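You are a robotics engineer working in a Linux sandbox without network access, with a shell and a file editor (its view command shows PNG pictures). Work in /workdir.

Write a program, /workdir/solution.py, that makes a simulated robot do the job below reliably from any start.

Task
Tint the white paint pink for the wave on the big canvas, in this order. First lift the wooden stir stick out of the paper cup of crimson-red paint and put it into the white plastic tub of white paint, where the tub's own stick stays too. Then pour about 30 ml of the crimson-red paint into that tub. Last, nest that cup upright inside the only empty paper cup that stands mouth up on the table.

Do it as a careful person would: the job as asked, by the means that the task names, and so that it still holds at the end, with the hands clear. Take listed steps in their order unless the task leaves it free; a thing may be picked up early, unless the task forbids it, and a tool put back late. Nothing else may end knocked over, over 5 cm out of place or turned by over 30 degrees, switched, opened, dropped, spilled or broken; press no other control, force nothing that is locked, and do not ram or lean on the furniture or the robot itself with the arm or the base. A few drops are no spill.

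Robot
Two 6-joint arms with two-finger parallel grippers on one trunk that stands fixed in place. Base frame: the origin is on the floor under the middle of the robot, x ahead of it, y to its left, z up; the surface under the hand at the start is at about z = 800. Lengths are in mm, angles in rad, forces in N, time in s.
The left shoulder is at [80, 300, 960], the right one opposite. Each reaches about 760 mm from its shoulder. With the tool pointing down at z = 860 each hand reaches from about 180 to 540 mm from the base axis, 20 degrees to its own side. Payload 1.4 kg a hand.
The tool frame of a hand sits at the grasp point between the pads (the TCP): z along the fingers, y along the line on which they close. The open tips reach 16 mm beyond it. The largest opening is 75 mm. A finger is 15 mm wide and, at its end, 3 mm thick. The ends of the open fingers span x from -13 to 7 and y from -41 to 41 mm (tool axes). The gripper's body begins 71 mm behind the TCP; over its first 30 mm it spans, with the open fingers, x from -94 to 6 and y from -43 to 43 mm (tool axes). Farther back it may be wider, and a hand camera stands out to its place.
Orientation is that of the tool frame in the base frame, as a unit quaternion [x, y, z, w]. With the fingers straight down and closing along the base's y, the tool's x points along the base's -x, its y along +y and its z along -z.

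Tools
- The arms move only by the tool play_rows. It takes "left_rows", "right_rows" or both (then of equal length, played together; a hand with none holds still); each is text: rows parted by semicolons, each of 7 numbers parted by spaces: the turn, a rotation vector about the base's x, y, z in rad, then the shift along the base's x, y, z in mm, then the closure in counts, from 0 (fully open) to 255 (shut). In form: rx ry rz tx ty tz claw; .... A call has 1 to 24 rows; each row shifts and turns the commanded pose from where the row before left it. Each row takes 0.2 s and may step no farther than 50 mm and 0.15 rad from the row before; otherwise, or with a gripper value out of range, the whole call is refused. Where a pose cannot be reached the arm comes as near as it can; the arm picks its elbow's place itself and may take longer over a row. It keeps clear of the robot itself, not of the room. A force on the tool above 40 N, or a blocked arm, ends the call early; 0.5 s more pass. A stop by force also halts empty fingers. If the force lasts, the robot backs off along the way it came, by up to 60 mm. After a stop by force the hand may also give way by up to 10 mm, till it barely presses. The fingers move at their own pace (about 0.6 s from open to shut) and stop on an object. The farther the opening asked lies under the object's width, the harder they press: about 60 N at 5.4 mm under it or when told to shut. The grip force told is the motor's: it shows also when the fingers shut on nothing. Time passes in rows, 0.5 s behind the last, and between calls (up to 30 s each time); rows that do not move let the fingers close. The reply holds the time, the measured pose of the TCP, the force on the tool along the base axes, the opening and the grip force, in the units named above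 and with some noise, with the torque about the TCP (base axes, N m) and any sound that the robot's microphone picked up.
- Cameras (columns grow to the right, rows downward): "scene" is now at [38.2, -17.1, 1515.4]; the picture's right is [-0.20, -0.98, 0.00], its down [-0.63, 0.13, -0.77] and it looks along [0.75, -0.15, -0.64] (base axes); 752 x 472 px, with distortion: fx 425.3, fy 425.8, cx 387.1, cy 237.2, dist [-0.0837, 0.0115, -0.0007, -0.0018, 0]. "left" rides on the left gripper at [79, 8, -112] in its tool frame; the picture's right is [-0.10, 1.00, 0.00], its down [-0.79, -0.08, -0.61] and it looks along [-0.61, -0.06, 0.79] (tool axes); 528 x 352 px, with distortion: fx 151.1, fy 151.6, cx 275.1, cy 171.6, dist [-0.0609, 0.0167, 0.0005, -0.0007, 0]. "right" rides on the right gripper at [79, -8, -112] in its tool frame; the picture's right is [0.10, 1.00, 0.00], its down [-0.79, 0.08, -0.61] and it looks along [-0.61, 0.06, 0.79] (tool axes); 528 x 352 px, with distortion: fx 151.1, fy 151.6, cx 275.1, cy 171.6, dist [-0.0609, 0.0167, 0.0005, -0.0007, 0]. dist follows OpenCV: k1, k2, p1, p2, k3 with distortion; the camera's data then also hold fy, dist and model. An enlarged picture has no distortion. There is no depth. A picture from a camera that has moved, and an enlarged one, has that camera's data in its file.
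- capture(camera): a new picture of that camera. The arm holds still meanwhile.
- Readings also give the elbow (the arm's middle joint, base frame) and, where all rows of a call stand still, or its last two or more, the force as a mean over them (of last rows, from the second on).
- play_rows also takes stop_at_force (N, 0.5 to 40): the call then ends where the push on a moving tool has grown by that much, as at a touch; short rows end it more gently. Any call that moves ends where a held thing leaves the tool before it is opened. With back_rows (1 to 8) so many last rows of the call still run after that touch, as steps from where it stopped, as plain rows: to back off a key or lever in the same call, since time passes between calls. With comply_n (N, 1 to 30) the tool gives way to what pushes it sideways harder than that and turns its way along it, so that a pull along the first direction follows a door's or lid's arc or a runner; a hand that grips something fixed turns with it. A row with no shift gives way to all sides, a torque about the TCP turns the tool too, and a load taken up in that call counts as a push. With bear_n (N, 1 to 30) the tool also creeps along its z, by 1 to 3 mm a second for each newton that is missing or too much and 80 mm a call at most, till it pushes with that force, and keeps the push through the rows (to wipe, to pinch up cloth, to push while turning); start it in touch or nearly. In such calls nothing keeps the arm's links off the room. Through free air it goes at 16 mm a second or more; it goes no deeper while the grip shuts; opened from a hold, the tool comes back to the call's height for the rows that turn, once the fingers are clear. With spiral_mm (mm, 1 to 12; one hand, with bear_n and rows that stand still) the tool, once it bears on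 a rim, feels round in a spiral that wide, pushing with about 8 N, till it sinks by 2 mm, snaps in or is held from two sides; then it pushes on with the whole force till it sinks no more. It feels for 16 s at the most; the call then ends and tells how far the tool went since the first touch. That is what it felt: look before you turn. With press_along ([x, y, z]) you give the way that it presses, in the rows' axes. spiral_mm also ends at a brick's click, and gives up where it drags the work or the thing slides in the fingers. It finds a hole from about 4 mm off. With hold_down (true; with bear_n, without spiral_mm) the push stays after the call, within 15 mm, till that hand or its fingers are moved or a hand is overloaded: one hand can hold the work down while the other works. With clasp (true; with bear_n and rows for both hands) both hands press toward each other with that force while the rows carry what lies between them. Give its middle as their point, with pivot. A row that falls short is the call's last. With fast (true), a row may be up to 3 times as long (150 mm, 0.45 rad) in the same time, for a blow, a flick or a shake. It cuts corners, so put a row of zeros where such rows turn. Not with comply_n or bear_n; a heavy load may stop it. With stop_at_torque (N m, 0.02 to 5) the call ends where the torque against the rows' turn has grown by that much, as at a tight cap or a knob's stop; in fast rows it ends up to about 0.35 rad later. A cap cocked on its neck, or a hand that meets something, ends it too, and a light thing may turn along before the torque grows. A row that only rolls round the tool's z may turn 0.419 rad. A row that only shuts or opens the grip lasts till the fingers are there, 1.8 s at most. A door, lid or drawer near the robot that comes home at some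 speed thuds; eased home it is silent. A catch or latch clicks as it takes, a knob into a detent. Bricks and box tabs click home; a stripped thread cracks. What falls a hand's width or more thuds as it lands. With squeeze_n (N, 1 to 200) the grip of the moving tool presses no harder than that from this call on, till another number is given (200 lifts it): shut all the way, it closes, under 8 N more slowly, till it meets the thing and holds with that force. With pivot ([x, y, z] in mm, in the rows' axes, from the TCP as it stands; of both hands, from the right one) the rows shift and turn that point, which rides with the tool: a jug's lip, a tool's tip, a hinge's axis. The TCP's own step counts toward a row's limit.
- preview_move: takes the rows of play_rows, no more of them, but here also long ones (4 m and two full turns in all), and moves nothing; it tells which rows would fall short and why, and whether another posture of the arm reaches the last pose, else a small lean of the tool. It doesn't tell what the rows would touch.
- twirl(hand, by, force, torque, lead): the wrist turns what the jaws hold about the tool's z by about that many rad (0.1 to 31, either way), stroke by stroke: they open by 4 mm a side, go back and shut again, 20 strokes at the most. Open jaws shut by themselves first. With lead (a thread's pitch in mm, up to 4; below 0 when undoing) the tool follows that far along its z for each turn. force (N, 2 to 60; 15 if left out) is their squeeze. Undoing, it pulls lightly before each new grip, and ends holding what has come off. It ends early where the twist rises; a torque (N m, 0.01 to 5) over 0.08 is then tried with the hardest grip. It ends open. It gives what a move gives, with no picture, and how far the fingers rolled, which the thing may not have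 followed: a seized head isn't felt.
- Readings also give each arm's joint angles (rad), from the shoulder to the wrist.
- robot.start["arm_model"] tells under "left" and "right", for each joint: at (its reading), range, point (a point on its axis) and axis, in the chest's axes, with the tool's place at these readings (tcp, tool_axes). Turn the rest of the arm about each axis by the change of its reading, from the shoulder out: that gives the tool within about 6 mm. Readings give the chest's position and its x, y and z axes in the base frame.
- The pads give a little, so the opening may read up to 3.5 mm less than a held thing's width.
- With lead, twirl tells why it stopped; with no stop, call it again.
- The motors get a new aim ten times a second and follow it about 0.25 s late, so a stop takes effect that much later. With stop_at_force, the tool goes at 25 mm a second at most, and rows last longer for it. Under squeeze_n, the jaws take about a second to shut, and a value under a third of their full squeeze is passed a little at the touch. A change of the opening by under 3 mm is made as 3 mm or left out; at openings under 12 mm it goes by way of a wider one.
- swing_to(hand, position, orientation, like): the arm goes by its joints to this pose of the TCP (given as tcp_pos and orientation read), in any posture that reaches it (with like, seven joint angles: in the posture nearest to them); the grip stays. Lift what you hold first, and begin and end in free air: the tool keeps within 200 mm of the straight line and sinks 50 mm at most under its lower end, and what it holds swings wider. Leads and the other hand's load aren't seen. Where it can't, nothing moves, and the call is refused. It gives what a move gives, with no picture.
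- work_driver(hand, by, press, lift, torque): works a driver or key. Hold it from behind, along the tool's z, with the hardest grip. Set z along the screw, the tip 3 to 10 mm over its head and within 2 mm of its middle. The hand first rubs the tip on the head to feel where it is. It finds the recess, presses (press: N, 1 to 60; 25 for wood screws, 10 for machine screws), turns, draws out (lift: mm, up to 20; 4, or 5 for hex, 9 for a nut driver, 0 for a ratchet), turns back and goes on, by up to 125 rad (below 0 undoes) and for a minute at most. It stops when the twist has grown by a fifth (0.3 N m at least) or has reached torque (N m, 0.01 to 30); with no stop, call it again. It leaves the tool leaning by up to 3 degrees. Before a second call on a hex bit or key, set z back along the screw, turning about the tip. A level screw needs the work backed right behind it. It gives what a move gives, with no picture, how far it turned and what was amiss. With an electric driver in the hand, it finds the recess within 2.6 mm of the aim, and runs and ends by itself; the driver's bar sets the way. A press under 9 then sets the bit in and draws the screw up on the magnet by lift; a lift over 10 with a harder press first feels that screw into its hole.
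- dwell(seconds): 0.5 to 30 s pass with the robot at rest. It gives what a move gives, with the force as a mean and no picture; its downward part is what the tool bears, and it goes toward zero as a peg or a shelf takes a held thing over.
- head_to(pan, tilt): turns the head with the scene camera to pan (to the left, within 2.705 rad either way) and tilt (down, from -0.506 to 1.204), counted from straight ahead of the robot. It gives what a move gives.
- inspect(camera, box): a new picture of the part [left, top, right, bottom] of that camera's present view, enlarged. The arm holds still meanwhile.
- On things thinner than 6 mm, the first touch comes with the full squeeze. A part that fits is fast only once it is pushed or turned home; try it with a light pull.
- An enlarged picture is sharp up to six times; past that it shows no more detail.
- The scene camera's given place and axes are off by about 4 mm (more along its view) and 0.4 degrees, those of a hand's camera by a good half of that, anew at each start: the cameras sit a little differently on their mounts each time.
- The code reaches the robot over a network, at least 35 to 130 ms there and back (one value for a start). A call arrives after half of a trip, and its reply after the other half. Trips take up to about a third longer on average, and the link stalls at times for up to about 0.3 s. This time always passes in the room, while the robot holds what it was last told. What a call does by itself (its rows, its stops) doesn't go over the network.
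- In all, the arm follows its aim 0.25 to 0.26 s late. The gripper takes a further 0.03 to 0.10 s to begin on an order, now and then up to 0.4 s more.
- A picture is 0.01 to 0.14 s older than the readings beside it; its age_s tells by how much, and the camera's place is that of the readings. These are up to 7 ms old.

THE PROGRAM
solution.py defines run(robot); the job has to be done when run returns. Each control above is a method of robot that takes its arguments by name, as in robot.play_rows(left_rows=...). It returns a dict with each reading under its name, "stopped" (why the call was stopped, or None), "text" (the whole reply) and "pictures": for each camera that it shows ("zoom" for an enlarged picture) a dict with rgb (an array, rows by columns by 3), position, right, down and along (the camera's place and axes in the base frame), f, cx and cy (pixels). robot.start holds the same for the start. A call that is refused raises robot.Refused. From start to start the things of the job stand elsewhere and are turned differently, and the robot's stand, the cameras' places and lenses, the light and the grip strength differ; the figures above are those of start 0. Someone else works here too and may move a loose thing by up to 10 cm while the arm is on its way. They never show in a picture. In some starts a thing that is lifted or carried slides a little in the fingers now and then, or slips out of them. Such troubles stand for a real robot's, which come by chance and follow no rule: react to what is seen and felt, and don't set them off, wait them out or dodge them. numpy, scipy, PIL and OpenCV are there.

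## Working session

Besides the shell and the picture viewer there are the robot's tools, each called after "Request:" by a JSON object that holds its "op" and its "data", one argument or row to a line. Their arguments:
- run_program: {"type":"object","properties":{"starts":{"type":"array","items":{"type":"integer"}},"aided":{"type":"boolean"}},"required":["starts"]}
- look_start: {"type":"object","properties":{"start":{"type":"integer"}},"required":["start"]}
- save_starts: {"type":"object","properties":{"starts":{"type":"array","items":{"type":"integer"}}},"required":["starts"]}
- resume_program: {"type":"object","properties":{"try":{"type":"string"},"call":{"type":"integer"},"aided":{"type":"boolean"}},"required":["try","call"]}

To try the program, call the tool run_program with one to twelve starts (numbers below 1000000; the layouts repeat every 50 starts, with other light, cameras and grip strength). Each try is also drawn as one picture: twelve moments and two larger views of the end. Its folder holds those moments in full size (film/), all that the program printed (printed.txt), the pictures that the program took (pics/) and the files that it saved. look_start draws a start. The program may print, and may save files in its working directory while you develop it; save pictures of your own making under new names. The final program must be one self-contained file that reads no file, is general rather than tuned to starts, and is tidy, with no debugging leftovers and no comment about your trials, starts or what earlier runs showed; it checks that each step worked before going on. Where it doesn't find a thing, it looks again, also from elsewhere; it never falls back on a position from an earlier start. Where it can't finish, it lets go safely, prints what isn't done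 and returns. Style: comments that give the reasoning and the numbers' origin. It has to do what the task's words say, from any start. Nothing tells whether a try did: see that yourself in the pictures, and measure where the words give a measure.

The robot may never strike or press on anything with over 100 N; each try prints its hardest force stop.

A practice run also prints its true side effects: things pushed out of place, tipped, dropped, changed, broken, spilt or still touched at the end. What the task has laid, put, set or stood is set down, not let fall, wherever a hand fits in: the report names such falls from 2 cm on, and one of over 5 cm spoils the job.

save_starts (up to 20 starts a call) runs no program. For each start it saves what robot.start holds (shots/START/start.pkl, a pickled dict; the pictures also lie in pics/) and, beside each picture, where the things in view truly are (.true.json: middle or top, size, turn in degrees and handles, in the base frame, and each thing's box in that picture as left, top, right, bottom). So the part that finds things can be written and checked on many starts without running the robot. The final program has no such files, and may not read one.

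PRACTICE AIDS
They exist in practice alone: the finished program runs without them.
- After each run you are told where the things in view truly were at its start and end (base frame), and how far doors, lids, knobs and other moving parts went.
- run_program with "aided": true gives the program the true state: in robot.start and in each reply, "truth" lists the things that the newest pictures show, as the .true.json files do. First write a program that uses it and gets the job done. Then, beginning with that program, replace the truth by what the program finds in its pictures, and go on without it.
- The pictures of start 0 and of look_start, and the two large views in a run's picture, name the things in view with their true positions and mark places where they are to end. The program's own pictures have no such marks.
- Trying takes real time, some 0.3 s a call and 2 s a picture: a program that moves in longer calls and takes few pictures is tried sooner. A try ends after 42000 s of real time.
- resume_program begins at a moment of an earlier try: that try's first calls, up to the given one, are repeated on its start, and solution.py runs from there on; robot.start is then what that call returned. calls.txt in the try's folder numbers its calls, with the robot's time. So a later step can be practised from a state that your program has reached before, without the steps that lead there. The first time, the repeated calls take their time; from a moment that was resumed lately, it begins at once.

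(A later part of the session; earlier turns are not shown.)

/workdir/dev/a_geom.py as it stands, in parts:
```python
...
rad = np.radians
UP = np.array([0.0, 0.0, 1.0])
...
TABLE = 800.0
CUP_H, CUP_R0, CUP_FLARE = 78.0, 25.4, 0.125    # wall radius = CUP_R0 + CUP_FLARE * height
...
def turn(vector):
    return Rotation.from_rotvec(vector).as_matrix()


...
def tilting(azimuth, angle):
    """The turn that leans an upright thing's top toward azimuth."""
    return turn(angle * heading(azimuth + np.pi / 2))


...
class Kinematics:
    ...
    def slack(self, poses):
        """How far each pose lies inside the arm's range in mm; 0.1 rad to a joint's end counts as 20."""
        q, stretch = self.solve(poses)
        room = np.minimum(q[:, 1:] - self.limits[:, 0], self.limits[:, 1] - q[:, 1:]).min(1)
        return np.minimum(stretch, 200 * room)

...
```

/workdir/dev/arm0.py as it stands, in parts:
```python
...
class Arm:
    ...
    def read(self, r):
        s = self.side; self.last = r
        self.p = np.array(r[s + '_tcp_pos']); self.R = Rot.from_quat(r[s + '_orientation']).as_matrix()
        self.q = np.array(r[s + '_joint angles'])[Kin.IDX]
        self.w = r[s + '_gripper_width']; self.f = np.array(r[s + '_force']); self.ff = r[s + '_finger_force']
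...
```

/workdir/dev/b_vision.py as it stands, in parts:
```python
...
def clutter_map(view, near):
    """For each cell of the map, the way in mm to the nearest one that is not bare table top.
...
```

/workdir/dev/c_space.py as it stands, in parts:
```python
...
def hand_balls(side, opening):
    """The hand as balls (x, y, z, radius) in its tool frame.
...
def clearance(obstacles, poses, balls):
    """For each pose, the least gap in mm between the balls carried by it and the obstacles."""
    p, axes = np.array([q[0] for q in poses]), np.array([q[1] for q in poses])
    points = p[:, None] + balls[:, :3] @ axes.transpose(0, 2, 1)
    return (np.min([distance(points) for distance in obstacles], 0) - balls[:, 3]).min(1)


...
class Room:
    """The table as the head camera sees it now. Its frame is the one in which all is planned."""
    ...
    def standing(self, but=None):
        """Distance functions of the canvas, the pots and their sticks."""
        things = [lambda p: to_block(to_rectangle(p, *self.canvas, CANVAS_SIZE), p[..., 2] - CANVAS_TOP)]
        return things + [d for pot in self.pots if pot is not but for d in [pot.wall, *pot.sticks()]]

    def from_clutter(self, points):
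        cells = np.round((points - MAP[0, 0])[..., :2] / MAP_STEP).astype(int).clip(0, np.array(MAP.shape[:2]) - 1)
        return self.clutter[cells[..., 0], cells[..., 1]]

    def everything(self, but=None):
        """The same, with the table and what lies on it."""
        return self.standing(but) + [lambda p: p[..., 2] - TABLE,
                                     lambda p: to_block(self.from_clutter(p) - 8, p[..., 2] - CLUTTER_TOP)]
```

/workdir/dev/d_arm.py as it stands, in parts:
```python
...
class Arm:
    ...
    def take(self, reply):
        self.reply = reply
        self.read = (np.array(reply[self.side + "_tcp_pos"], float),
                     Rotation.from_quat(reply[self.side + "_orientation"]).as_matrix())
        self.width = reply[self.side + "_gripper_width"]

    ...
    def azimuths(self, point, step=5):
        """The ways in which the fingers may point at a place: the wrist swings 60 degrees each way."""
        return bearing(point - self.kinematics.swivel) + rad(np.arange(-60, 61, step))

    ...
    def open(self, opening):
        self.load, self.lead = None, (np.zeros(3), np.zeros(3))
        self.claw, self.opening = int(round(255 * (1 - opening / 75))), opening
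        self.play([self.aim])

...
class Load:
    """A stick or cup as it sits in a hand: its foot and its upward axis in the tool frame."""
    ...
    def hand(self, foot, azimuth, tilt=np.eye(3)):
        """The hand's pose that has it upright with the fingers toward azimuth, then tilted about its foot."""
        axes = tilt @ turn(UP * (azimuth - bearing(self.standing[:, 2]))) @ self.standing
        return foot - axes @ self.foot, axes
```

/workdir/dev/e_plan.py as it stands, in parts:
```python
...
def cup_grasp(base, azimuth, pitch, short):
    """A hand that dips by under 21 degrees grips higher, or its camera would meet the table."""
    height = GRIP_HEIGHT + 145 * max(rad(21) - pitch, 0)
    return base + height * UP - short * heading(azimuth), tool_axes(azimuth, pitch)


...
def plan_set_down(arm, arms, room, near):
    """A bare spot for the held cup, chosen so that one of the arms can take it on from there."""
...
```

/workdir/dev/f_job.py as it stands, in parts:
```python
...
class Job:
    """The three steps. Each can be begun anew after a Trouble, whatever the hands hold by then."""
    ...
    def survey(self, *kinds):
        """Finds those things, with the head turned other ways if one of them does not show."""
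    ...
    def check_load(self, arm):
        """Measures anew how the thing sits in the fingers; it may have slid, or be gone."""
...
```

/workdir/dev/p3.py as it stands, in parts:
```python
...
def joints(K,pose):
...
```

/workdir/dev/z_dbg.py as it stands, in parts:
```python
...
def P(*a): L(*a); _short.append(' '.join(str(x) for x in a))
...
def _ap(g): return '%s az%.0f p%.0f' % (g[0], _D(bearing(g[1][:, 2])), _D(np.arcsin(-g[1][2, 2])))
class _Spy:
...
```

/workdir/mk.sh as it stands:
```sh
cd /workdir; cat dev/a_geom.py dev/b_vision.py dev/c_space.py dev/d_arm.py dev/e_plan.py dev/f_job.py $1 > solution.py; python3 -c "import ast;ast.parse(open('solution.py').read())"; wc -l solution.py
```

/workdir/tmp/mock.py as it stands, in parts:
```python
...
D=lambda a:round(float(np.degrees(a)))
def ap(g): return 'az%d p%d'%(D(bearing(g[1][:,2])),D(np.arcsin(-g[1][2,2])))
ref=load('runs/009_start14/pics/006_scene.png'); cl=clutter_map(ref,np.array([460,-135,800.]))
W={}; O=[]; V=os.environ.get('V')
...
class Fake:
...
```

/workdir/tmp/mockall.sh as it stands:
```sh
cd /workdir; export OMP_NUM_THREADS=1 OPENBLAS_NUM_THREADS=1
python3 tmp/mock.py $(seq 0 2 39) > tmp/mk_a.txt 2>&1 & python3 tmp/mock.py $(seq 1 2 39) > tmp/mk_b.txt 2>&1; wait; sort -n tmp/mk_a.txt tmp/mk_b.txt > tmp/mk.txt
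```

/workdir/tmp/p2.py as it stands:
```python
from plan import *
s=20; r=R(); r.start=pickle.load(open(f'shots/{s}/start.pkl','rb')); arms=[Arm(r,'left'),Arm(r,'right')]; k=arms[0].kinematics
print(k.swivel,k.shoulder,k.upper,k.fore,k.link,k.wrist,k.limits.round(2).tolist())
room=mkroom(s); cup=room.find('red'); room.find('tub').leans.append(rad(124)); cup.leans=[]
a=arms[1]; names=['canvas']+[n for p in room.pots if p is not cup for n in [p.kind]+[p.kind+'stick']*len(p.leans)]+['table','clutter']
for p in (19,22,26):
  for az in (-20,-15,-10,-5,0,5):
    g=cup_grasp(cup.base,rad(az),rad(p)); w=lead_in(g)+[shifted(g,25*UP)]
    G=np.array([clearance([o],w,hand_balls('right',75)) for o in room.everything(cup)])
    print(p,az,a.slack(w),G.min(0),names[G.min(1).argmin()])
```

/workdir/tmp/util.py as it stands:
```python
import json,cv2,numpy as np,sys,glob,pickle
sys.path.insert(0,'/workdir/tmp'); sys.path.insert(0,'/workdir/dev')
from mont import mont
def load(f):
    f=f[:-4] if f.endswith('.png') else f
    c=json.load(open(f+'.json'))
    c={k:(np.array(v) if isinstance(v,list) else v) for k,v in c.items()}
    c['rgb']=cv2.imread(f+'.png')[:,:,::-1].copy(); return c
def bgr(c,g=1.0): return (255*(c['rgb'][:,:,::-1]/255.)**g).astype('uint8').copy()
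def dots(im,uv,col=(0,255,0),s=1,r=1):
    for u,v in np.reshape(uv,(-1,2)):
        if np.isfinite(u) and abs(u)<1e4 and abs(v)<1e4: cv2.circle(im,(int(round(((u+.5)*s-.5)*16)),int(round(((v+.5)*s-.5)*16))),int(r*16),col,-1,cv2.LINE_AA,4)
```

Request:
{"op": "run_program", "data": {
  "starts": [716175,218770,124479],
  "aided": true
}}

```text
start 716175: the program ran to its end; ended at 223 s after 196 calls; force stops 0; side effects: none; picture: runs/058_start716175/film.png
truly, at the start (base frame, mm): magenta stir stick middle [575.0, -62.0, 867.0], turned 148.0 degrees; white paint tub middle [410.0, -135.0, 854.0], turned 90.0 degrees; magenta paint cup middle [593.0, -73.0, 839.0], turned 90.0 degrees; empty paper cup middle [663.0, 80.0, 839.0], turned 17.0 degrees; white stir stick middle [407.0, -126.0, 861.0], turned 109.0 degrees; upturned paper cup middle [554.0, -178.0, 839.0], turned -50.0 degrees; airbrush middle [422.0, 42.0, 808.0], turned 179.0 degrees; airbrush trigger middle [412.0, 15.0, 811.0], slid to -0.0 (shut 0.0, open 3.0); blue stir stick middle [658.0, -18.0, 867.0], turned -173.0 degrees; large wet canvas middle [750.0, -450.0, 893.0], turned 90.0 degrees; blue paint cup middle [679.0, -16.0, 839.0], turned 90.0 degrees
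truly, at the end (base frame, mm): magenta stir stick middle [396.0, -131.0, 863.0], turned 111.0 degrees; white paint tub middle [410.0, -135.0, 854.0], turned 90.0 degrees; magenta paint cup middle [664.0, 77.0, 870.0], turned 55.0 degrees; empty paper cup middle [664.0, 77.0, 839.0], turned 19.0 degrees; white stir stick middle [410.0, -125.0, 861.0], turned 110.0 degrees; upturned paper cup middle [554.0, -178.0, 839.0], turned -50.0 degrees; upturned paper cup middle [554.0, -722.0, 839.0], turned -50.0 degrees
truly, parts that move: airbrush trigger slides from 0 (shut) to 3 (open) mm: -0 at the start, -0 to -0 on the way, -0 at the end
Setback: stopped in row 12 (left hand): the held thing left the tool; the commanded pose is now the measured one
Done: about 31 ml poured.
shut l 14.4 [549.4 -44.8 907.1] az-28 p25
STOPPED stopped in row 12 (left hand): the held thing left the tool; the commanded pose is now the measured one
TROUBLE 35 stopped in row 12 (left hand): the held thing left the tool; the commanded pose is now the measured one
release stick [589.9 -70.7 893.4] tilt 36.9
shut l 14.6 [546.3 -59.3 907.4] az-14 p25
release stick [ 389.5 -152.8  807.5] tilt 12.1
shut l 58.1 [592.3 -72.9 863.2] az-8 p28
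meter: paint 106 poured 0 tilt 59.8 (nom 58.9) true 59 0 0 1 1 3 5 5 7 10 13 15 18 17 21 24 26 27 27 29
poured 30.5
release cup [660.6  76.4 836.1] tilt 0.4
  true [663.0, 78.0, 876.0] 2 [836.0, 916.0]
peak MB 212 limit (-1, -1) (-1, -1)

start 218770: the program ran to its end; ended at 298 s after 216 calls; force stops 0; side effects: none; picture: runs/058_start218770/film.png
truly, at the start (base frame, mm): magenta stir stick middle [725.0, -62.0, 867.0], turned 148.0 degrees; white paint tub middle [560.0, -135.0, 854.0], turned 90.0 degrees; magenta paint cup middle [743.0, -73.0, 839.0], turned 90.0 degrees; empty paper cup middle [770.0, 107.0, 839.0], turned -68.0 degrees; white stir stick middle [557.0, -126.0, 861.0], turned 109.0 degrees; airbrush middle [572.0, 42.0, 808.0], turned 179.0 degrees; upturned paper cup middle [704.0, -178.0, 839.0], turned -50.0 degrees; airbrush trigger middle [562.0, 15.0, 811.0], slid to -0.0 (shut 0.0, open 3.0)
truly, at the end (base frame, mm): magenta stir stick middle [546.0, -130.0, 863.0], turned 110.0 degrees; white paint tub middle [560.0, -135.0, 854.0], turned 90.0 degrees; magenta paint cup middle [772.0, 105.0, 868.0], turned 140.0 degrees; empty paper cup middle [772.0, 105.0, 839.0], turned -69.0 degrees; white stir stick middle [560.0, -125.0, 861.0], turned 110.0 degrees
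truly, parts that move: airbrush trigger slides from 0 (shut) to 3 (open) mm: -0 at the start, -0 to -0 on the way, -0 at the end
Setback: the red cup was moved
Done: about 28 ml poured.
shut l 14.4 [719.1 -47.5 907.8] az-32 p20
release stick [ 559.9 -150.4  807.5] tilt 12.4
TROUBLE 62 the red cup was moved
shut r 59.3 [756.2 -75.1 853.7] az-9 p24
release cup [723.5 -13.4 800.1] tilt 0.5
  true [710.0, -12.0, 840.0] 2 [799.0, 881.0]
shut l 59.7 [725.   -9.6 863.2] az-49 p24
meter: paint 100 poured 0 tilt 59.5 (nom 60.7) true 60 0 -1 0 0 2 5 12 15 15 15 18 22 24 26 27 27 29
poured 28.1
release cup [790.7 105.4 833.8] tilt 7.0
  true [769.0, 104.0, 874.0] 5 [831.0, 917.0]
peak MB 212 limit (-1, -1) (-1, -1)

start 124479: the program ran to its end; ended at 267 s after 199 calls; force stops 0; side effects: none; picture: runs/058_start124479/film.png
truly, at the start (base frame, mm): magenta stir stick middle [675.0, -112.0, 867.0], turned 148.0 degrees; white paint tub middle [510.0, -185.0, 854.0], turned 90.0 degrees; magenta paint cup middle [693.0, -123.0, 839.0], turned 90.0 degrees; empty paper cup middle [766.0, 92.0, 839.0], turned -64.0 degrees; white stir stick middle [507.0, -176.0, 861.0], turned 109.0 degrees; upturned paper cup middle [654.0, -228.0, 839.0], turned -50.0 degrees; airbrush trigger middle [512.0, -35.0, 811.0], slid to -0.0 (shut 0.0, open 3.0); airbrush middle [522.0, -8.0, 808.0], turned 179.0 degrees; blue stir stick middle [758.0, -68.0, 867.0], turned -173.0 degrees
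truly, at the end (base frame, mm): magenta stir stick middle [496.0, -181.0, 863.0], turned 111.0 degrees; white paint tub middle [510.0, -185.0, 854.0], turned 90.0 degrees; magenta paint cup middle [768.0, 92.0, 870.0], turned 154.0 degrees; empty paper cup middle [768.0, 92.0, 839.0], turned -65.0 degrees; white stir stick middle [510.0, -175.0, 861.0], turned 111.0 degrees; upturned paper cup middle [654.0, -228.0, 839.0], turned -50.0 degrees
truly, parts that move: airbrush trigger slides from 0 (shut) to 3 (open) mm: -0 at the start, -0 to -0 on the way, -0 at the end
Done: about 33 ml poured.
shut l 14.8 [634.  -89.7 906.2] az-32 p20
release stick [ 485.2 -195.7  808.1] tilt 20.3
shut r 60.5 [ 677.5 -116.3  865.9] az-16 p24
release cup [663.4 -56.4 802.8] tilt 1.1
  true [677.0, -65.0, 840.0] 3 [799.0, 882.0]
shut l 58.0 [661.2 -55.6 867.5] az-46 p19
meter: paint 93 poured 0 tilt 60.4 (nom 62.6) true 61 1 0 -1 1 4 6 10 15 18 20 20 24 25 24 28 30
poured 33.0
release cup [756.1  94.  834.6] tilt 2.4
  true [769.0, 91.0, 876.0] 3 [835.0, 918.0]
peak MB 212 limit (-1, -1) (-1, -1)
```

```bash
cd /workdir; sed -n '1,4p;/release stick/,/release cup/p' runs/058_start218770/log.txt | cut -c1-230 | uniq; awk '$1>55 && $1<118 {printf "%s %s %s | ", $1,$2,$4} END{print ""}' runs/057_start218770/calls.txt; sed -n '/shut l 14.4/,/survey/p' runs/058_start716175/log.txt | cut -c1-230
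```

```text
  3 mount [ 4.1  1.9 -0.2]
  6 mount [ 1.1 -0.7  1.4]
 13 survey [('other', [850.0, -16.0], [188.0], 39.2, 0), ('red', [762.0, -74.0], [148.0], 45.1, 0), ('empty', [789.0, 108.0], [], 20.9, 0), ('other', [980.0, -36.0], [166.0], 41.9, 0), ('tub', [575.0, -136.0], [112.0], 65.0, 219)]
 18    weak fit_round 0.2
 48 release stick [ 559.9 -150.4  807.5] tilt 12.4
 49    TRUTH magenta stir stick [542.0, -128.0, 863.0] 107.0 54 [803.0, 924.0]
 51    TRUTH magenta stir stick [544.0, -130.0, 864.0] 108.0 52 [804.0, 923.0]
 57 survey [('other', [850.0, -15.0], [186.0], 28.8, 0), ('red', [762.0, -73.0], [], 44.8, 0), ('empty', [789.0, 108.0], [], 21.0, 0), ('other', [980.0, -36.0], [166.0], 41.9, 0), ('tub', [575.0, -136.0], [134.0], 64.0, 480)]
 62    weak fit_round 0.3
 62 TROUBLE 62 the red cup was moved
 71 survey [('other', [850.0, -15.0], [186.0], 28.7, 0), ('red', [762.0, -73.0], [], 44.8, 0), ('empty', [789.0, 108.0], [], 21.0, 0), ('other', [980.0, -36.0], [166.0], 41.9, 0), ('tub', [575.0, -136.0], [134.0], 64.5, 479)]
 76    weak fit_round 0.31
 76   sight [-18.3  10.7  19.3] ax [-2.4 -1.1] off [ 26.7  -7.1 -12.6] twist [-1.1  2.4  0. ] tcp-base [-161.8   23.6  200.8]
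 78 reach r [715.5 -65.9 920.5] az-9 p24 miss [-0.4  0.7 -2.2] tw [-0.3  0.3  0. ] lead [ 0.2 -0.4 -1.4] slack 33
 80   sight [ 5.1 -4.6  1. ] ax [0.4 0.2] off [ 20.7  -3.  -13.9] twist [-0.8  2.   0. ] tcp-base [-52.7  12.1 116.8]
 81 reach r [722.7 -67.  879.3] az-9 p24 miss [-0.5  0.9 -0.9] tw [-0.2  0.4 -0.3] lead [ 0.2 -0.4 -1.4] slack 29
 83   sight [-0.8  0.4  0.3] ax [-0.2 -0.1] off [ 21.8  -3.3 -14.1] twist [-0.9  2.2  0. ] tcp-base [-38.4   6.8  78.4]
 84 reach r [742.5 -70.2 870.3] az-9 p24 miss [-0.   0.8 -0.5] tw [-0.3  0.3 -0. ] lead [ 0.2 -0.4 -1.4] slack 16
 86   sight [0.7 0.1 0.3] ax [-0.5  0.4] off [ 21.7  -3.8 -14.2] twist [-0.5  2.7  0. ] tcp-base [-19.3   3.3  69.8]
 89 reach r [758.8 -72.8 863. ] az-9 p24 miss [ 2.   0.2 -0.4] tw [ 0.4 -0.7  0.3] lead [3.9 0.8 4. ] slack 6
 91   sight [3.1 0.9 1.5] ax [-0.3  0.3] off [ 18.9  -5.1 -15.6] twist [-0.2  3.   0. ] tcp-base [-3.7 -0.6 61.5]
 94    TRUTH magenta paint cup [741.0, -75.0, 839.0] 90.0 0 [800.0, 878.0]
 94 shut r 59.3 [756.2 -75.1 853.7] az-9 p24
 95    TRUTH magenta paint cup [735.0, -76.0, 861.0] 90.0 1 [821.0, 901.0]
 96    TRUTH magenta paint cup [727.0, -73.0, 870.0] 90.0 2 [829.0, 910.0]
 97    TRUTH magenta paint cup [691.0, -63.0, 961.0] 90.0 1 [921.0, 1001.0]
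 98   load cup [49.3  0.8 23.7] [ -0.9 -23. ] w 59.3
 99    TRUTH magenta paint cup [689.0, -63.0, 996.0] 90.0 1 [957.0, 1036.0]
100    TRUTH magenta paint cup [699.0, -17.0, 975.0] 108.0 2 [935.0, 1016.0]
101    TRUTH magenta paint cup [705.0, -13.0, 859.0] 108.0 1 [819.0, 899.0]
102    TRUTH magenta paint cup [709.0, -12.0, 865.0] 108.0 2 [824.0, 906.0]
102 reach r [719.2 -13.6 879.7] az8 p23 miss [ 0.2 -0.4 -0.1] tw [-0.1 -0.1 -0.1] lead [ 5.5 -0.7 13.2] slack 32
103    TRUTH magenta paint cup [710.0, -12.0, 840.0] 108.0 2 [799.0, 881.0]
103 release cup [723.5 -13.4 800.1] tilt 0.5
56 70.7 play_rows | 57 75.1 play_rows | 58 76.9 play_rows | 59 77.8 play_rows | 60 78.8 play_rows | 61 80.8 play_rows | 62 82.5 dwell | 63 82.6 inspect | 64 85.5 play_rows | 65 86.5 play_rows | 66 88.8 play_rows | 67 89.8 play_rows | 68 94.4 play_rows | 69 94.4 capture | 70 94.5 inspect | 71 94.9 inspect | 72 95.2 inspect | 73 95.6 inspect | 74 96.1 inspect | 75 98.7 play_rows | 76 102.8 play_rows | 77 103.0 inspect | 78 105.1 dwell | 79 105.2 inspect | 80 110.3 play_rows | 81 112.7 play_rows | 82 113.8 play_rows | 83 115.6 dwell | 84 115.6 inspect | 85 117.8 play_rows | 86 119.5 dwell | 87 119.6 inspect | 88 121.9 play_rows | 89 123.6 dwell | 90 123.7 inspect | 91 128.2 play_rows | 92 129.8 play_rows | 93 131.5 play_rows | 94 133.3 dwell | 95 133.4 inspect | 96 135.8 play_rows | 97 136.6 play_rows | 98 137.4 play_rows | 99 141.8 play_rows | 100 146.1 play_rows | 101 150.5 play_rows | 102 150.6 inspect | 103 156.2 play_rows | 104 156.9 play_rows | 105 158.9 play_rows | 106 164.1 play_rows | 107 169.3 play_rows | 108 169.3 capture | 109 169.4 inspect | 110 169.9 inspect | 111 170.4 inspect | 112 171.0 inspect | 113 171.3 inspect | 114 175.8 play_rows | 115 176.6 play_rows | 116 176.7 capture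 | 117 176.8 inspect | 
 34 shut l 14.4 [549.4 -44.8 907.1] az-28 p25
 35    TRUTH magenta stir stick [576.0, -63.0, 867.0] 169.0 125 [805.0, 929.0]
 35 STOPPED stopped in row 12 (left hand): the held thing left the tool; the commanded pose is now the measured one
 35    NOTE {'stopped in row 12 (left hand)': 'the held thing left the tool; the commanded pose is now the measured one'}
 35 TROUBLE 35 stopped in row 12 (left hand): the held thing left the tool; the commanded pose is now the measured one
 36 shut l 0.0 [527.1 -26.  995.1] az-27 p25
 36 release stick [589.9 -70.7 893.4] tilt 36.9
 46 survey [('other', [676.0, -19.0], [184.0], 39.1, 0), ('other', [802.0, -40.0], [166.0], 40.6, 0), ('empty', [661.0, 78.0], [], 21.7, 0), ('red', [594.0, -72.0], [166.0], 47.0, 0), ('other', [905.0, -67.0], [152.0], 46.7, 0), (
```

```bash
cd /workdir; cat dev/z_fake.py dev/z_cal.py; cat tmp/ed.py; python3 - <<'E'
import json,glob,pickle
t=json.load(open(glob.glob('shots/25/pics/*scene.true.json')[0]))['things']
for x in t:
    if 'stick' in x['name'] or 'airbrush' in x['name']: print(x)
s=pickle.load(open('shots/25/start.pkl','rb')); print(list(s)); print(s['arm_model']['left']['range'])
E
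grep -l "held thing left" runs/*/printed.txt | head -20; ls -d runs/0*_start* | wc -l
```

```text
# a pot is believed elsewhere once, as if it had been moved after the survey
_rng = np.random.default_rng(int(1000 * 0))
_done = set()
def _fake(name, kind):
    f = getattr(Job, name)
    def g(s, *a, **k):
        if (name, kind) not in _done:
            _done.add((name, kind))
            pot = s.room.find(kind); r = np.random.default_rng(int(abs(s.robot.start['left_tcp_pos'][0]) * 10) + len(_done))
            for _ in range(200):
                d = r.choice([20, 45, 60, 90]) * heading(r.uniform(0, 7)); b = pot.base + d; rr = pot.radii[1]
                if to_rectangle(b, *s.room.canvas, CANVAS_SIZE) > rr and all(np.linalg.norm(b - p.base) > rr + p.radii[1] + 15 for p in s.room.pots if p is not pot) and b[0] < 780: break
            pot.base = b; P('FAKE', name, kind, d[:2])
        return f(s, *a, **k)
    setattr(Job, name, g)
_fake('take_stick', 'red'); _fake('stand_stick', 'tub'); _fake('take_cup', 'red'); _fake('tip', 'tub'); _fake('lower_into', 'empty')

_nest = Job.nest
def _nest2(s):
    if s.holder and not _T.get('cal'):
        _T['cal'] = 1
        s.check_load(s.holder); s.set_cup_down(s.holder); s.survey('red'); s.fresh = False; s.survey('red')
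    _nest(s)
Job.nest = _nest2
def sub(f, a, b, n=1):
    f='/workdir/dev/'+f.replace('.py','')+'.py'
    s=open(f).read(); assert s.count(a)>=1, (f,a); s=s.replace(a,b) if n==0 else s.replace(a,b,n); open(f,'w').write(s)
def cut(f, a, b, new):
    f='/workdir/dev/'+f.replace('.py','')+'.py'
    s=open(f).read(); i=s.index(a); j=s.index(b,i) if b else len(s); open(f,'w').write(s[:i]+new+s[j:])
{'name': 'magenta stir stick', 'centre': [575.0, -62.0, 867.0], 'size': [150.0, 15.0, 2.0], 'yaw': 148.0, 'tilt': 55, 'foot_top_z': [805.0, 928.0], 'box': [320, 227, 339, 234]}
{'name': 'white stir stick', 'centre': [407.0, -126.0, 861.0], 'size': [150.0, 15.0, 2.0], 'yaw': 109.0, 'tilt': 49, 'foot_top_z': [804.0, 919.0], 'box': [361, 287, 389, 297]}
{'name': 'airbrush', 'centre': [422.0, 42.0, 808.0], 'size': [182.0, 93.0, 28.0], 'yaw': 179.0, 'tilt': 5, 'foot_top_z': [787.0, 830.0], 'box': [276, 282, 329, 365]}
{'name': 'airbrush trigger', 'centre': [412.0, 15.0, 811.0], 'handles': [[412.0, 11.0, 811.0]], 'moves': 'slides', 'axis': [0.01, 1.0, -0.08], 'now': -0.0, 'shut_open': [0.0, 3.0]}
{'name': 'blue stir stick', 'centre': [658.0, -18.0, 867.0], 'size': [150.0, 15.0, 2.0], 'yaw': -173.0, 'tilt': 55, 'foot_top_z': [805.0, 928.0], 'box': [304, 201, 312, 210]}
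['stopped', 'text', 'time', 'left_tcp_pos', 'left_orientation', 'left_force', 'left_wrist_torque', 'left_gripper_width', 'left_finger_force', 'left_joint angles', 'left_elbow', 'right_tcp_pos', 'right_orientation', 'right_force', 'right_wrist_torque', 'right_gripper_width', 'right_finger_force', 'right_joint angles', 'right_elbow', 'chest position', 'chest axes', 'head pan, tilt', 'pictures', 'arm_model']
[[-2.58309, 3.01942], [-1.53589, 2.05949], [0.0, 0.0], [0.03491, 3.05433], [-1.53589, 1.53589], [0.03491, 3.10669], [-2.05949, 2.05949]]
runs/017_start8/printed.txt
runs/028_start15/printed.txt
runs/032_start38/printed.txt
runs/036_start32/printed.txt
runs/057_start716175/printed.txt
runs/058_start716175/printed.txt
199
```

Request:
{"op": "save_starts", "data": {
  "starts": [218770,716175]
}}

```text
shots/218770: start.pkl, pics/000_scene.true.json, pics/000_right.true.json, pics/000_left.true.json
shots/716175: start.pkl, pics/000_scene.true.json, pics/000_right.true.json, pics/000_left.true.json
```

```bash
cd /workdir; for r in 017_start8 028_start15 032_start38 036_start32; do echo == $r; grep -i "shut\|left the tool\|release" runs/$r/printed.txt | cut -c1-110 | head -6; done; grep -l "stick has left\|does not show in the fingers" runs/*/printed.txt; grep -n "resume\|robot.start" dev/*.py tmp/solution_dbg.py | grep -v "^dev/z_tmp" | head
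```

```text
== 017_start8
up [684.4, 130.8, 915.0] [0.2, 0.0, -0.6] 63.9 stopped in row 5 (left hand): the held thing left the tool; the
bear 3 [685.9, 130.5, 915.9] [0.2, -0.5, -0.6] 63.7 stopped in row 2 (left hand): the held thing left the tool
== 028_start15
Setback: stopped in row 11 (left hand): the held thing left the tool; the commanded pose is now the measured o
shut l 14.6 [662.1 -97.1 911.7] az-34 p20
release stick [ 508.4 -207.6  808.7] tilt 20.4
shut r 58.6 [ 707.8 -129.6  869.3] az-15 p28
release cup [694.  -69.8 805.7] tilt 1.3
shut l 58.8 [689.6 -61.2 866.2] az-45 p22
== 032_start38
Setback: stopped in row 15 (right hand): the held thing left the tool; the commanded pose is now the measured 
shut l 14.4 [653.1 -10.4 913.3] az-34 p25
release stick [ 503.9 -122.7  811.9] tilt 20.8
shut r 60.4 [696.7 -38.7 867.3] az-11 p24
STOPPED stopped in row 15 (right hand): the held thing left the tool; the commanded pose is now the measured o
TROUBLE 89 stopped in row 15 (right hand): the held thing left the tool; the commanded pose is now the measure
== 036_start32
Setback: stopped in row 8 (left hand): the held thing left the tool; the commanded pose is now the measured on
shut l 14.5 [547.5 -37.7 916.2] az-28 p24
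release stick [ 393.7 -145.7  807.1] tilt 20.2
shut l 58.4 [589.4 -65.5 870.5] az-14 p24
STOPPED stopped in row 8 (left hand): the held thing left the tool; the commanded pose is now the measured one
TROUBLE 86 stopped in row 8 (left hand): the held thing left the tool; the commanded pose is now the measured 
dev/arm0.py:12:        self.kin = Kin(robot.start, side)
dev/arm0.py:13:        self.read(robot.start); self.cp, self.cR = self.p.copy(), self.R.copy(); self.claw = 0
dev/d_arm.py:17:        self.kinematics = Kinematics(robot.start, side)
dev/d_arm.py:21:        self.take(robot.start)
dev/d_arm.py:23:        self.camera = robot.start["pictures"][side]
dev/p2.py:2:def revive(robot,start):
dev/p2.py:3:    now=robot.start
dev/p2.py:12:    print(os.getcwd(), list(robot.start)[:5])
dev/z_fake.py:10:            pot = s.room.find(kind); r = np.random.default_rng(int(abs(s.robot.start['left_tcp_pos'][0]) * 10) + len(_done))
tmp/solution_dbg.py:780:        self.kinematics = Kinematics(robot.start, side)
```

```bash
cd /workdir; sed -n 1,16p dev/p2.py; cat > dev/z_res.py <<'E'

# resumed: the start's arm model and pictures come from the saved start
import pickle as _pk
def revive(robot, start):
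    old = _pk.load(open('/workdir/shots/%d/start.pkl' % start, 'rb')); now = dict(robot.start)
    spy = _Spy(robot); spy.start = old
    job = Job(spy)
    spy.start = {**old, **now}
    for arm in job.arms:
        arm.take(now); arm.command = arm.aim = arm.read
    return job
E
cat > dev/z_x.py <<'E'
def run(robot):
    try:
        job = revive(robot, 218770); arm = job.arms[1]
        arm.mount = np.array([1.1, -0.7, 1.4]); arm.offset = np.array([19., -5, -15]); arm.twist = turn(rad([-0.3, 2.9, 0]))
        arm.claw = 255; job.origin = np.array([762., -73, 800])
        arm.load = Load('cup', cup_grasp(0 * UP, 0, rad(22), 3), 0 * UP, UP)
        P(_ap(arm.pose), arm.width); job.check_load(arm); job.check_load(arm); job.survey()
        job.check_load(arm)
        P('load', arm.load.foot, arm.load.axis * 100, _T['cup'], _ap(arm.pose))
        room = job.room
        _pk.dump(dict(load=(arm.load.foot, arm.load.axis), canvas=room.canvas, clutter=room.clutter, pots=[(p.kind, p.base, p.leans) for p in room.pots], offs=[(a.offset, a.twist) for a in job.arms]), open('state.pkl', 'wb'))
        P(plan_set_down(arm, job.arms, room, job.origin))
    except Exception: P(_tb.format_exc()[-600:])
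    print('\n'.join(_short))
E
cat dev/z_dbg.py dev/z_res.py dev/z_x.py > dev/z_tmp.py; sh mk.sh dev/z_tmp.py
```

```text
import pickle,os
def revive(robot,start):
    now=robot.start
    st=pickle.load(open(f'/workdir/shots/{start}/start.pkl','rb'))
    class Fake: pass
    f=Fake(); f.start=st
    arms=[Arm(f,'left'),Arm(f,'right')]
    for a in arms:
        a.robot=robot; a.take(robot.dwell(seconds=0.5)); a.command=a.read
    return arms
def run(robot):
    print(os.getcwd(), list(robot.start)[:5])
    A,R=revive(robot,6)
    A.offset=np.array([-3.4,3.9,-8.9]); A.twist=turn(rad([-3.1,1.7,-0.1]))
    A.command=(A.read[0]-[-0.9,-1.8,6.7],A.read[1])
    red=np.array([648,-77,800.]); tub=np.array([460,-135,800.])
1757 solution.py
```

Request:
{"op": "resume_program", "data": {
  "try": "057_start218770",
  "call": 102,
  "aided": true
}}

```text
start 218770: the program ran to its end; ended at 167 s after 12 calls; force stops 0; side effects: magenta cup is still touched; picture: runs/060_start218770/film.png
truly, at the start (base frame, mm): magenta stir stick middle [725.0, -62.0, 867.0], turned 148.0 degrees; white paint tub middle [560.0, -135.0, 854.0], turned 90.0 degrees; magenta paint cup middle [743.0, -73.0, 839.0], turned 90.0 degrees; empty paper cup middle [770.0, 107.0, 839.0], turned -68.0 degrees; white stir stick middle [557.0, -126.0, 861.0], turned 109.0 degrees; airbrush middle [572.0, 42.0, 808.0], turned 179.0 degrees; upturned paper cup middle [704.0, -178.0, 839.0], turned -50.0 degrees; airbrush trigger middle [562.0, 15.0, 811.0], slid to -0.0 (shut 0.0, open 3.0)
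truly, at the end (base frame, mm): magenta stir stick middle [546.0, -131.0, 863.0], turned 110.0 degrees; white paint tub middle [560.0, -135.0, 854.0], turned 90.0 degrees; magenta paint cup middle [312.0, -416.0, 1051.0], turned 92.0 degrees; empty paper cup middle [770.0, 107.0, 839.0], turned -68.0 degrees; white stir stick middle [559.0, -126.0, 861.0], turned 110.0 degrees
truly, parts that move: airbrush trigger slides from 0 (shut) to 3 (open) mm: -0 at the start, -0 to -0 on the way, -0 at the end
[698.9 -61.3 969.8] az-9 p25 58.9
load [46.3  1.1 22. ] [-93.4  -1.2 -35.7] {'name': 'magenta paint cup', 'centre': [312.0, -416.0, 1051.0], 'size': [70.0, 69.0, 78.0], 'yaw': 92.0, 'tilt': 7, 'foot_top_z': [1006.0, 1096.0]} [ 319.7 -427.9 1059.9] az-10 p21
(inf, None)
```

```bash
cd /workdir; export OMP_NUM_THREADS=1 OPENBLAS_NUM_THREADS=1; mkdir -p keep; cp runs/060_start218770/state.pkl keep/state218770.pkl; f=$(ls runs/060_start218770/pics/*scene.png | tail -1); echo $f; cp $f keep/scene218770.png; cp ${f%.png}.json keep/scene218770.json; f=$(ls runs/058_start124479/pics/*scene.png | sed -n 2p); cp $f keep/scene124479.png; cp ${f%.png}.json keep/scene124479.json; 
# the mock's reference clutter came from a picture that is gone: take one of a layout with the cup at (643,-73)
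python3 - <<'E'
s=open('tmp/mock.py').read()
s=s.replace("ref=load('runs/009_start14/pics/006_scene.png'); cl=clutter_map(ref,np.array([460,-135,800.]))","ref=load('/workdir/keep/scene124479.png'); cl=np.roll(clutter_map(ref,np.array([500,-178,800.])),(-13,14),(0,1))")
open('tmp/mock.py','w').write(s)
E
grep -m1 survey runs/058_start124479/log.txt | cut -c1-260
cat > tmp/sd.py <<'E'
from mock import *
S=pickle.load(open('keep/state218770.pkl','rb'))
job=Job(Fake(pickle.load(open('shots/218770/start.pkl','rb'))))
W.update(canvas=S['canvas'],clutter=S['clutter'],pots=[[k,b,l] for k,b,l in S['pots']],level=64)
room=Room(None); job.room=room; arm=job.arms[1]
for a,(o,t) in zip(job.arms,S['offs']): a.offset,a.twist=o,t
arm.load=Load('cup',(np.zeros(3),np.eye(3)),*S['load']); near=np.array([762.,-73,800])
if __name__=='__main__':
  print(S['canvas'],S['pots'])
  steps = np.arange(-160, 161, 20.0)
  spots = near * [1, 1, 0] + np.stack(np.meshgrid(steps, steps, [TABLE]), -1).reshape(-1, 3)
  gaps = np.min([room.from_clutter(spots) + 12] + [d(spots + 60 * UP) for d in room.standing()], 0)
  slant = np.clip(rad(19) + np.arcsin(arm.load.standing[2, 2]), 0, rad(20)); print('slant',D(slant),'spots',(gaps>52).sum())
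  for spot in spots[gaps>52][::4]:
    goals = [arm.load.hand(spot + CUP_R0 * np.sin(slant) * UP, azimuth, tilting(azimuth, slant)) for azimuth in arm.azimuths(spot)]
    g=goals[10]
    print(spot,ap(g),g[0][2].round(),'slack',arm.slack([g]),'table gap %.1f'%clearance([room.everything()[-2]],[g],hand_balls('right',75))[0])
E
python3 tmp/sd.py
```

```text
runs/060_start218770/pics/132_scene.png
 13 survey [('other', [765.0, -61.0], [186.0], 39.5, 0), ('red', [680.0, -117.0], [148.0], 42.8, 0), ('empty', [752.0, 95.0], [], 26.8, 0), ('other', [888.0, -82.0], [166.0], 41.1, 0), ('tub', [499.0, -178.0], [110.0], 64.5, 198)]
(array([ 924., -450.,    0.]), np.float64(0.0)) [('other', array([850., -15., 800.]), [np.float64(3.246312408709453)]), ('empty', array([789., 108., 800.]), []), ('other', array([980., -36., 800.]), [np.float64(2.897246558310587)]), ('tub', array([ 575., -136.,  800.]), [np.float64(2.3387411976724017)])]
slant 0 spots 50
[ 622. -233.  800.] az-3 p21 851.0 slack [149.] table gap -3.5
[722. -73. 800.] az9 p21 851.0 slack [67.] table gap -3.5
[642. -53. 800.] az13 p21 851.0 slack [134.] table gap -3.5
[722. -53. 800.] az10 p21 851.0 slack [60.] table gap -3.5
[622. -33. 800.] az15 p21 851.0 slack [143.] table gap -3.5
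[702. -33. 800.] az13 p21 851.0 slack [71.] table gap -3.5
[642. -13. 800.] az16 p21 851.0 slack [116.] table gap -3.5
[722. -13. 800.] az13 p21 851.0 slack [45.] table gap -3.5
[742.   7. 800.] az14 p21 851.0 slack [18.] table gap -3.5
[722.  47. 800.] az18 p21 851.0 slack [18.] table gap -3.5
[902.  67. 800.] az14 p21 851.0 slack [-152.] table gap -3.5
[662.  87. 800.] az23 p21 851.0 slack [48.] table gap -3.5
[902.  87. 800.] az15 p21 851.0 slack [-160.] table gap -3.5
```

```bash
cd /workdir; python3 - <<'E'
import json,numpy as np,glob
np.set_printoptions(suppress=True,precision=1,linewidth=220)
for l in open('runs/058_start218770/joints.txt'):
    d=json.loads(l)
    if 84<=d['n']<=96: print(d['n'],d['side'][0],d['rows'],'cp',np.array(d['cp']),'rp',np.array(d['rp']),'st',np.array(d['stretch']),'lead',np.array(d['lead'][:3]),'dq',1e3*(np.array(d['cmd'])-d['read']),d['short'])
# sinking while shutting, over all logged runs
import re
out=[]
for f in sorted(glob.glob('runs/05[0-8]*/log.txt')):
    L=open(f).read().split('\n'); last=None
    for l in L:
        m=re.search(r'tcp-base \[(.*?)\]',l)
        if m: last=np.array(m.group(1).split(),float)
        m=re.search(r'shut ([lr]) (\S+) \[(.*?)\]',l)
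        if m and 50<float(m.group(2))<70 and last is not None:
            z=float(m.group(3).split()[2])-800; out.append((round(z-last[2],1),round(z,1),f.split('/')[1])); last=None
out.sort(); print(len(out),out[:10],out[-4:])
E
```

```text
84 r 7 cp [721.1 -69.2 875.7] rp [720.7 -66.1 883.9] st [16.3 15.9] lead [ 0.2 -0.4 -1.4] dq [-5.8  9.3  6.2 -5.9  8.5 -4.1] False
87 r 20 cp [737.2 -71.4 868.1] rp [732.9 -69.8 865.9] st [4.5 7.1] lead [ 0.2 -0.4 -1.4] dq [ -6.4  30.  -67.2  32.3   9.3  -3.3] False
88 r 8 cp [740.5 -70.8 876.5] rp [736.6 -69.7 880.9] st [3.  5.2] lead [3.5 0.2 7. ] dq [ -5.5  42.8 -68.9  24.2   9.6  -3.1] False
89 r 2 cp [742.6 -69.4 876.1] rp [739.1 -68.8 876.8] st [2.9 5.9] lead [3.9 0.8 4. ] dq [ -3.1  46.5 -91.5  45.1   1.6  -0.7] False
92 r 1 cp [739.  -70.6 876.1] rp [737.5 -69.9 869.4] st [6.6 6.8] lead [3.9 0.8 4. ] dq [-1.7 -6.8 -4.9  1.  -0.8  0.6] False
93 r 1 cp [739.  -70.6 876.1] rp [737.3 -70.  869.3] st [6.6 6.8] lead [3.9 0.8 4. ] dq [-2.3 -7.4 -4.  -0.2  2.5 -0.6] False
94 r 1 cp [739.  -70.6 876.1] rp [737.3 -70.  869.3] st [6.6 6.8] lead [3.9 0.8 4. ] dq [-2.3 -7.4 -4.  -0.2  2.5 -0.6] False
95 r 19 cp [736.8 -64.  916.1] rp [730.9 -67.7 892.2] st [3.1 5.3] lead [3.9 0.8 4. ] dq [  3.4   7.8 -69.7   7.9 -12.    3.9] False
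96 r 19 cp [724.4 -62.6 926.2] rp [720.8 -65.4 900.9] st [11.4 10.8] lead [3.9 0.8 4. ] dq [  3.9 -33.4  10.2 -36.7 -12.1  -0.2] False
41 [(np.float64(-7.8), 53.7, '058_start218770'), (np.float64(-1.7), 63.2, '058_start218770'), (np.float64(-1.2), 67.5, '056_start183'), (np.float64(-0.5), 63.6, '053_start77'), (np.float64(-0.4), 63.4, '056_start270'), (np.float64(-0.4), 63.7, '052_start84'), (np.float64(-0.4), 63.8, '050_start62'), (np.float64(-0.3), 62.5, '052_start81'), (np.float64(-0.3), 63.8, '051_start52'), (np.float64(-0.3), 67.8, '051_start70')] [(np.float64(1.7), 67.2, '056_start40'), (np.float64(2.1), 64.3, '056_start220'), (np.float64(13.8), 205.7, '051_start64'), (np.float64(17.5), 208.3, '051_start55')]
```

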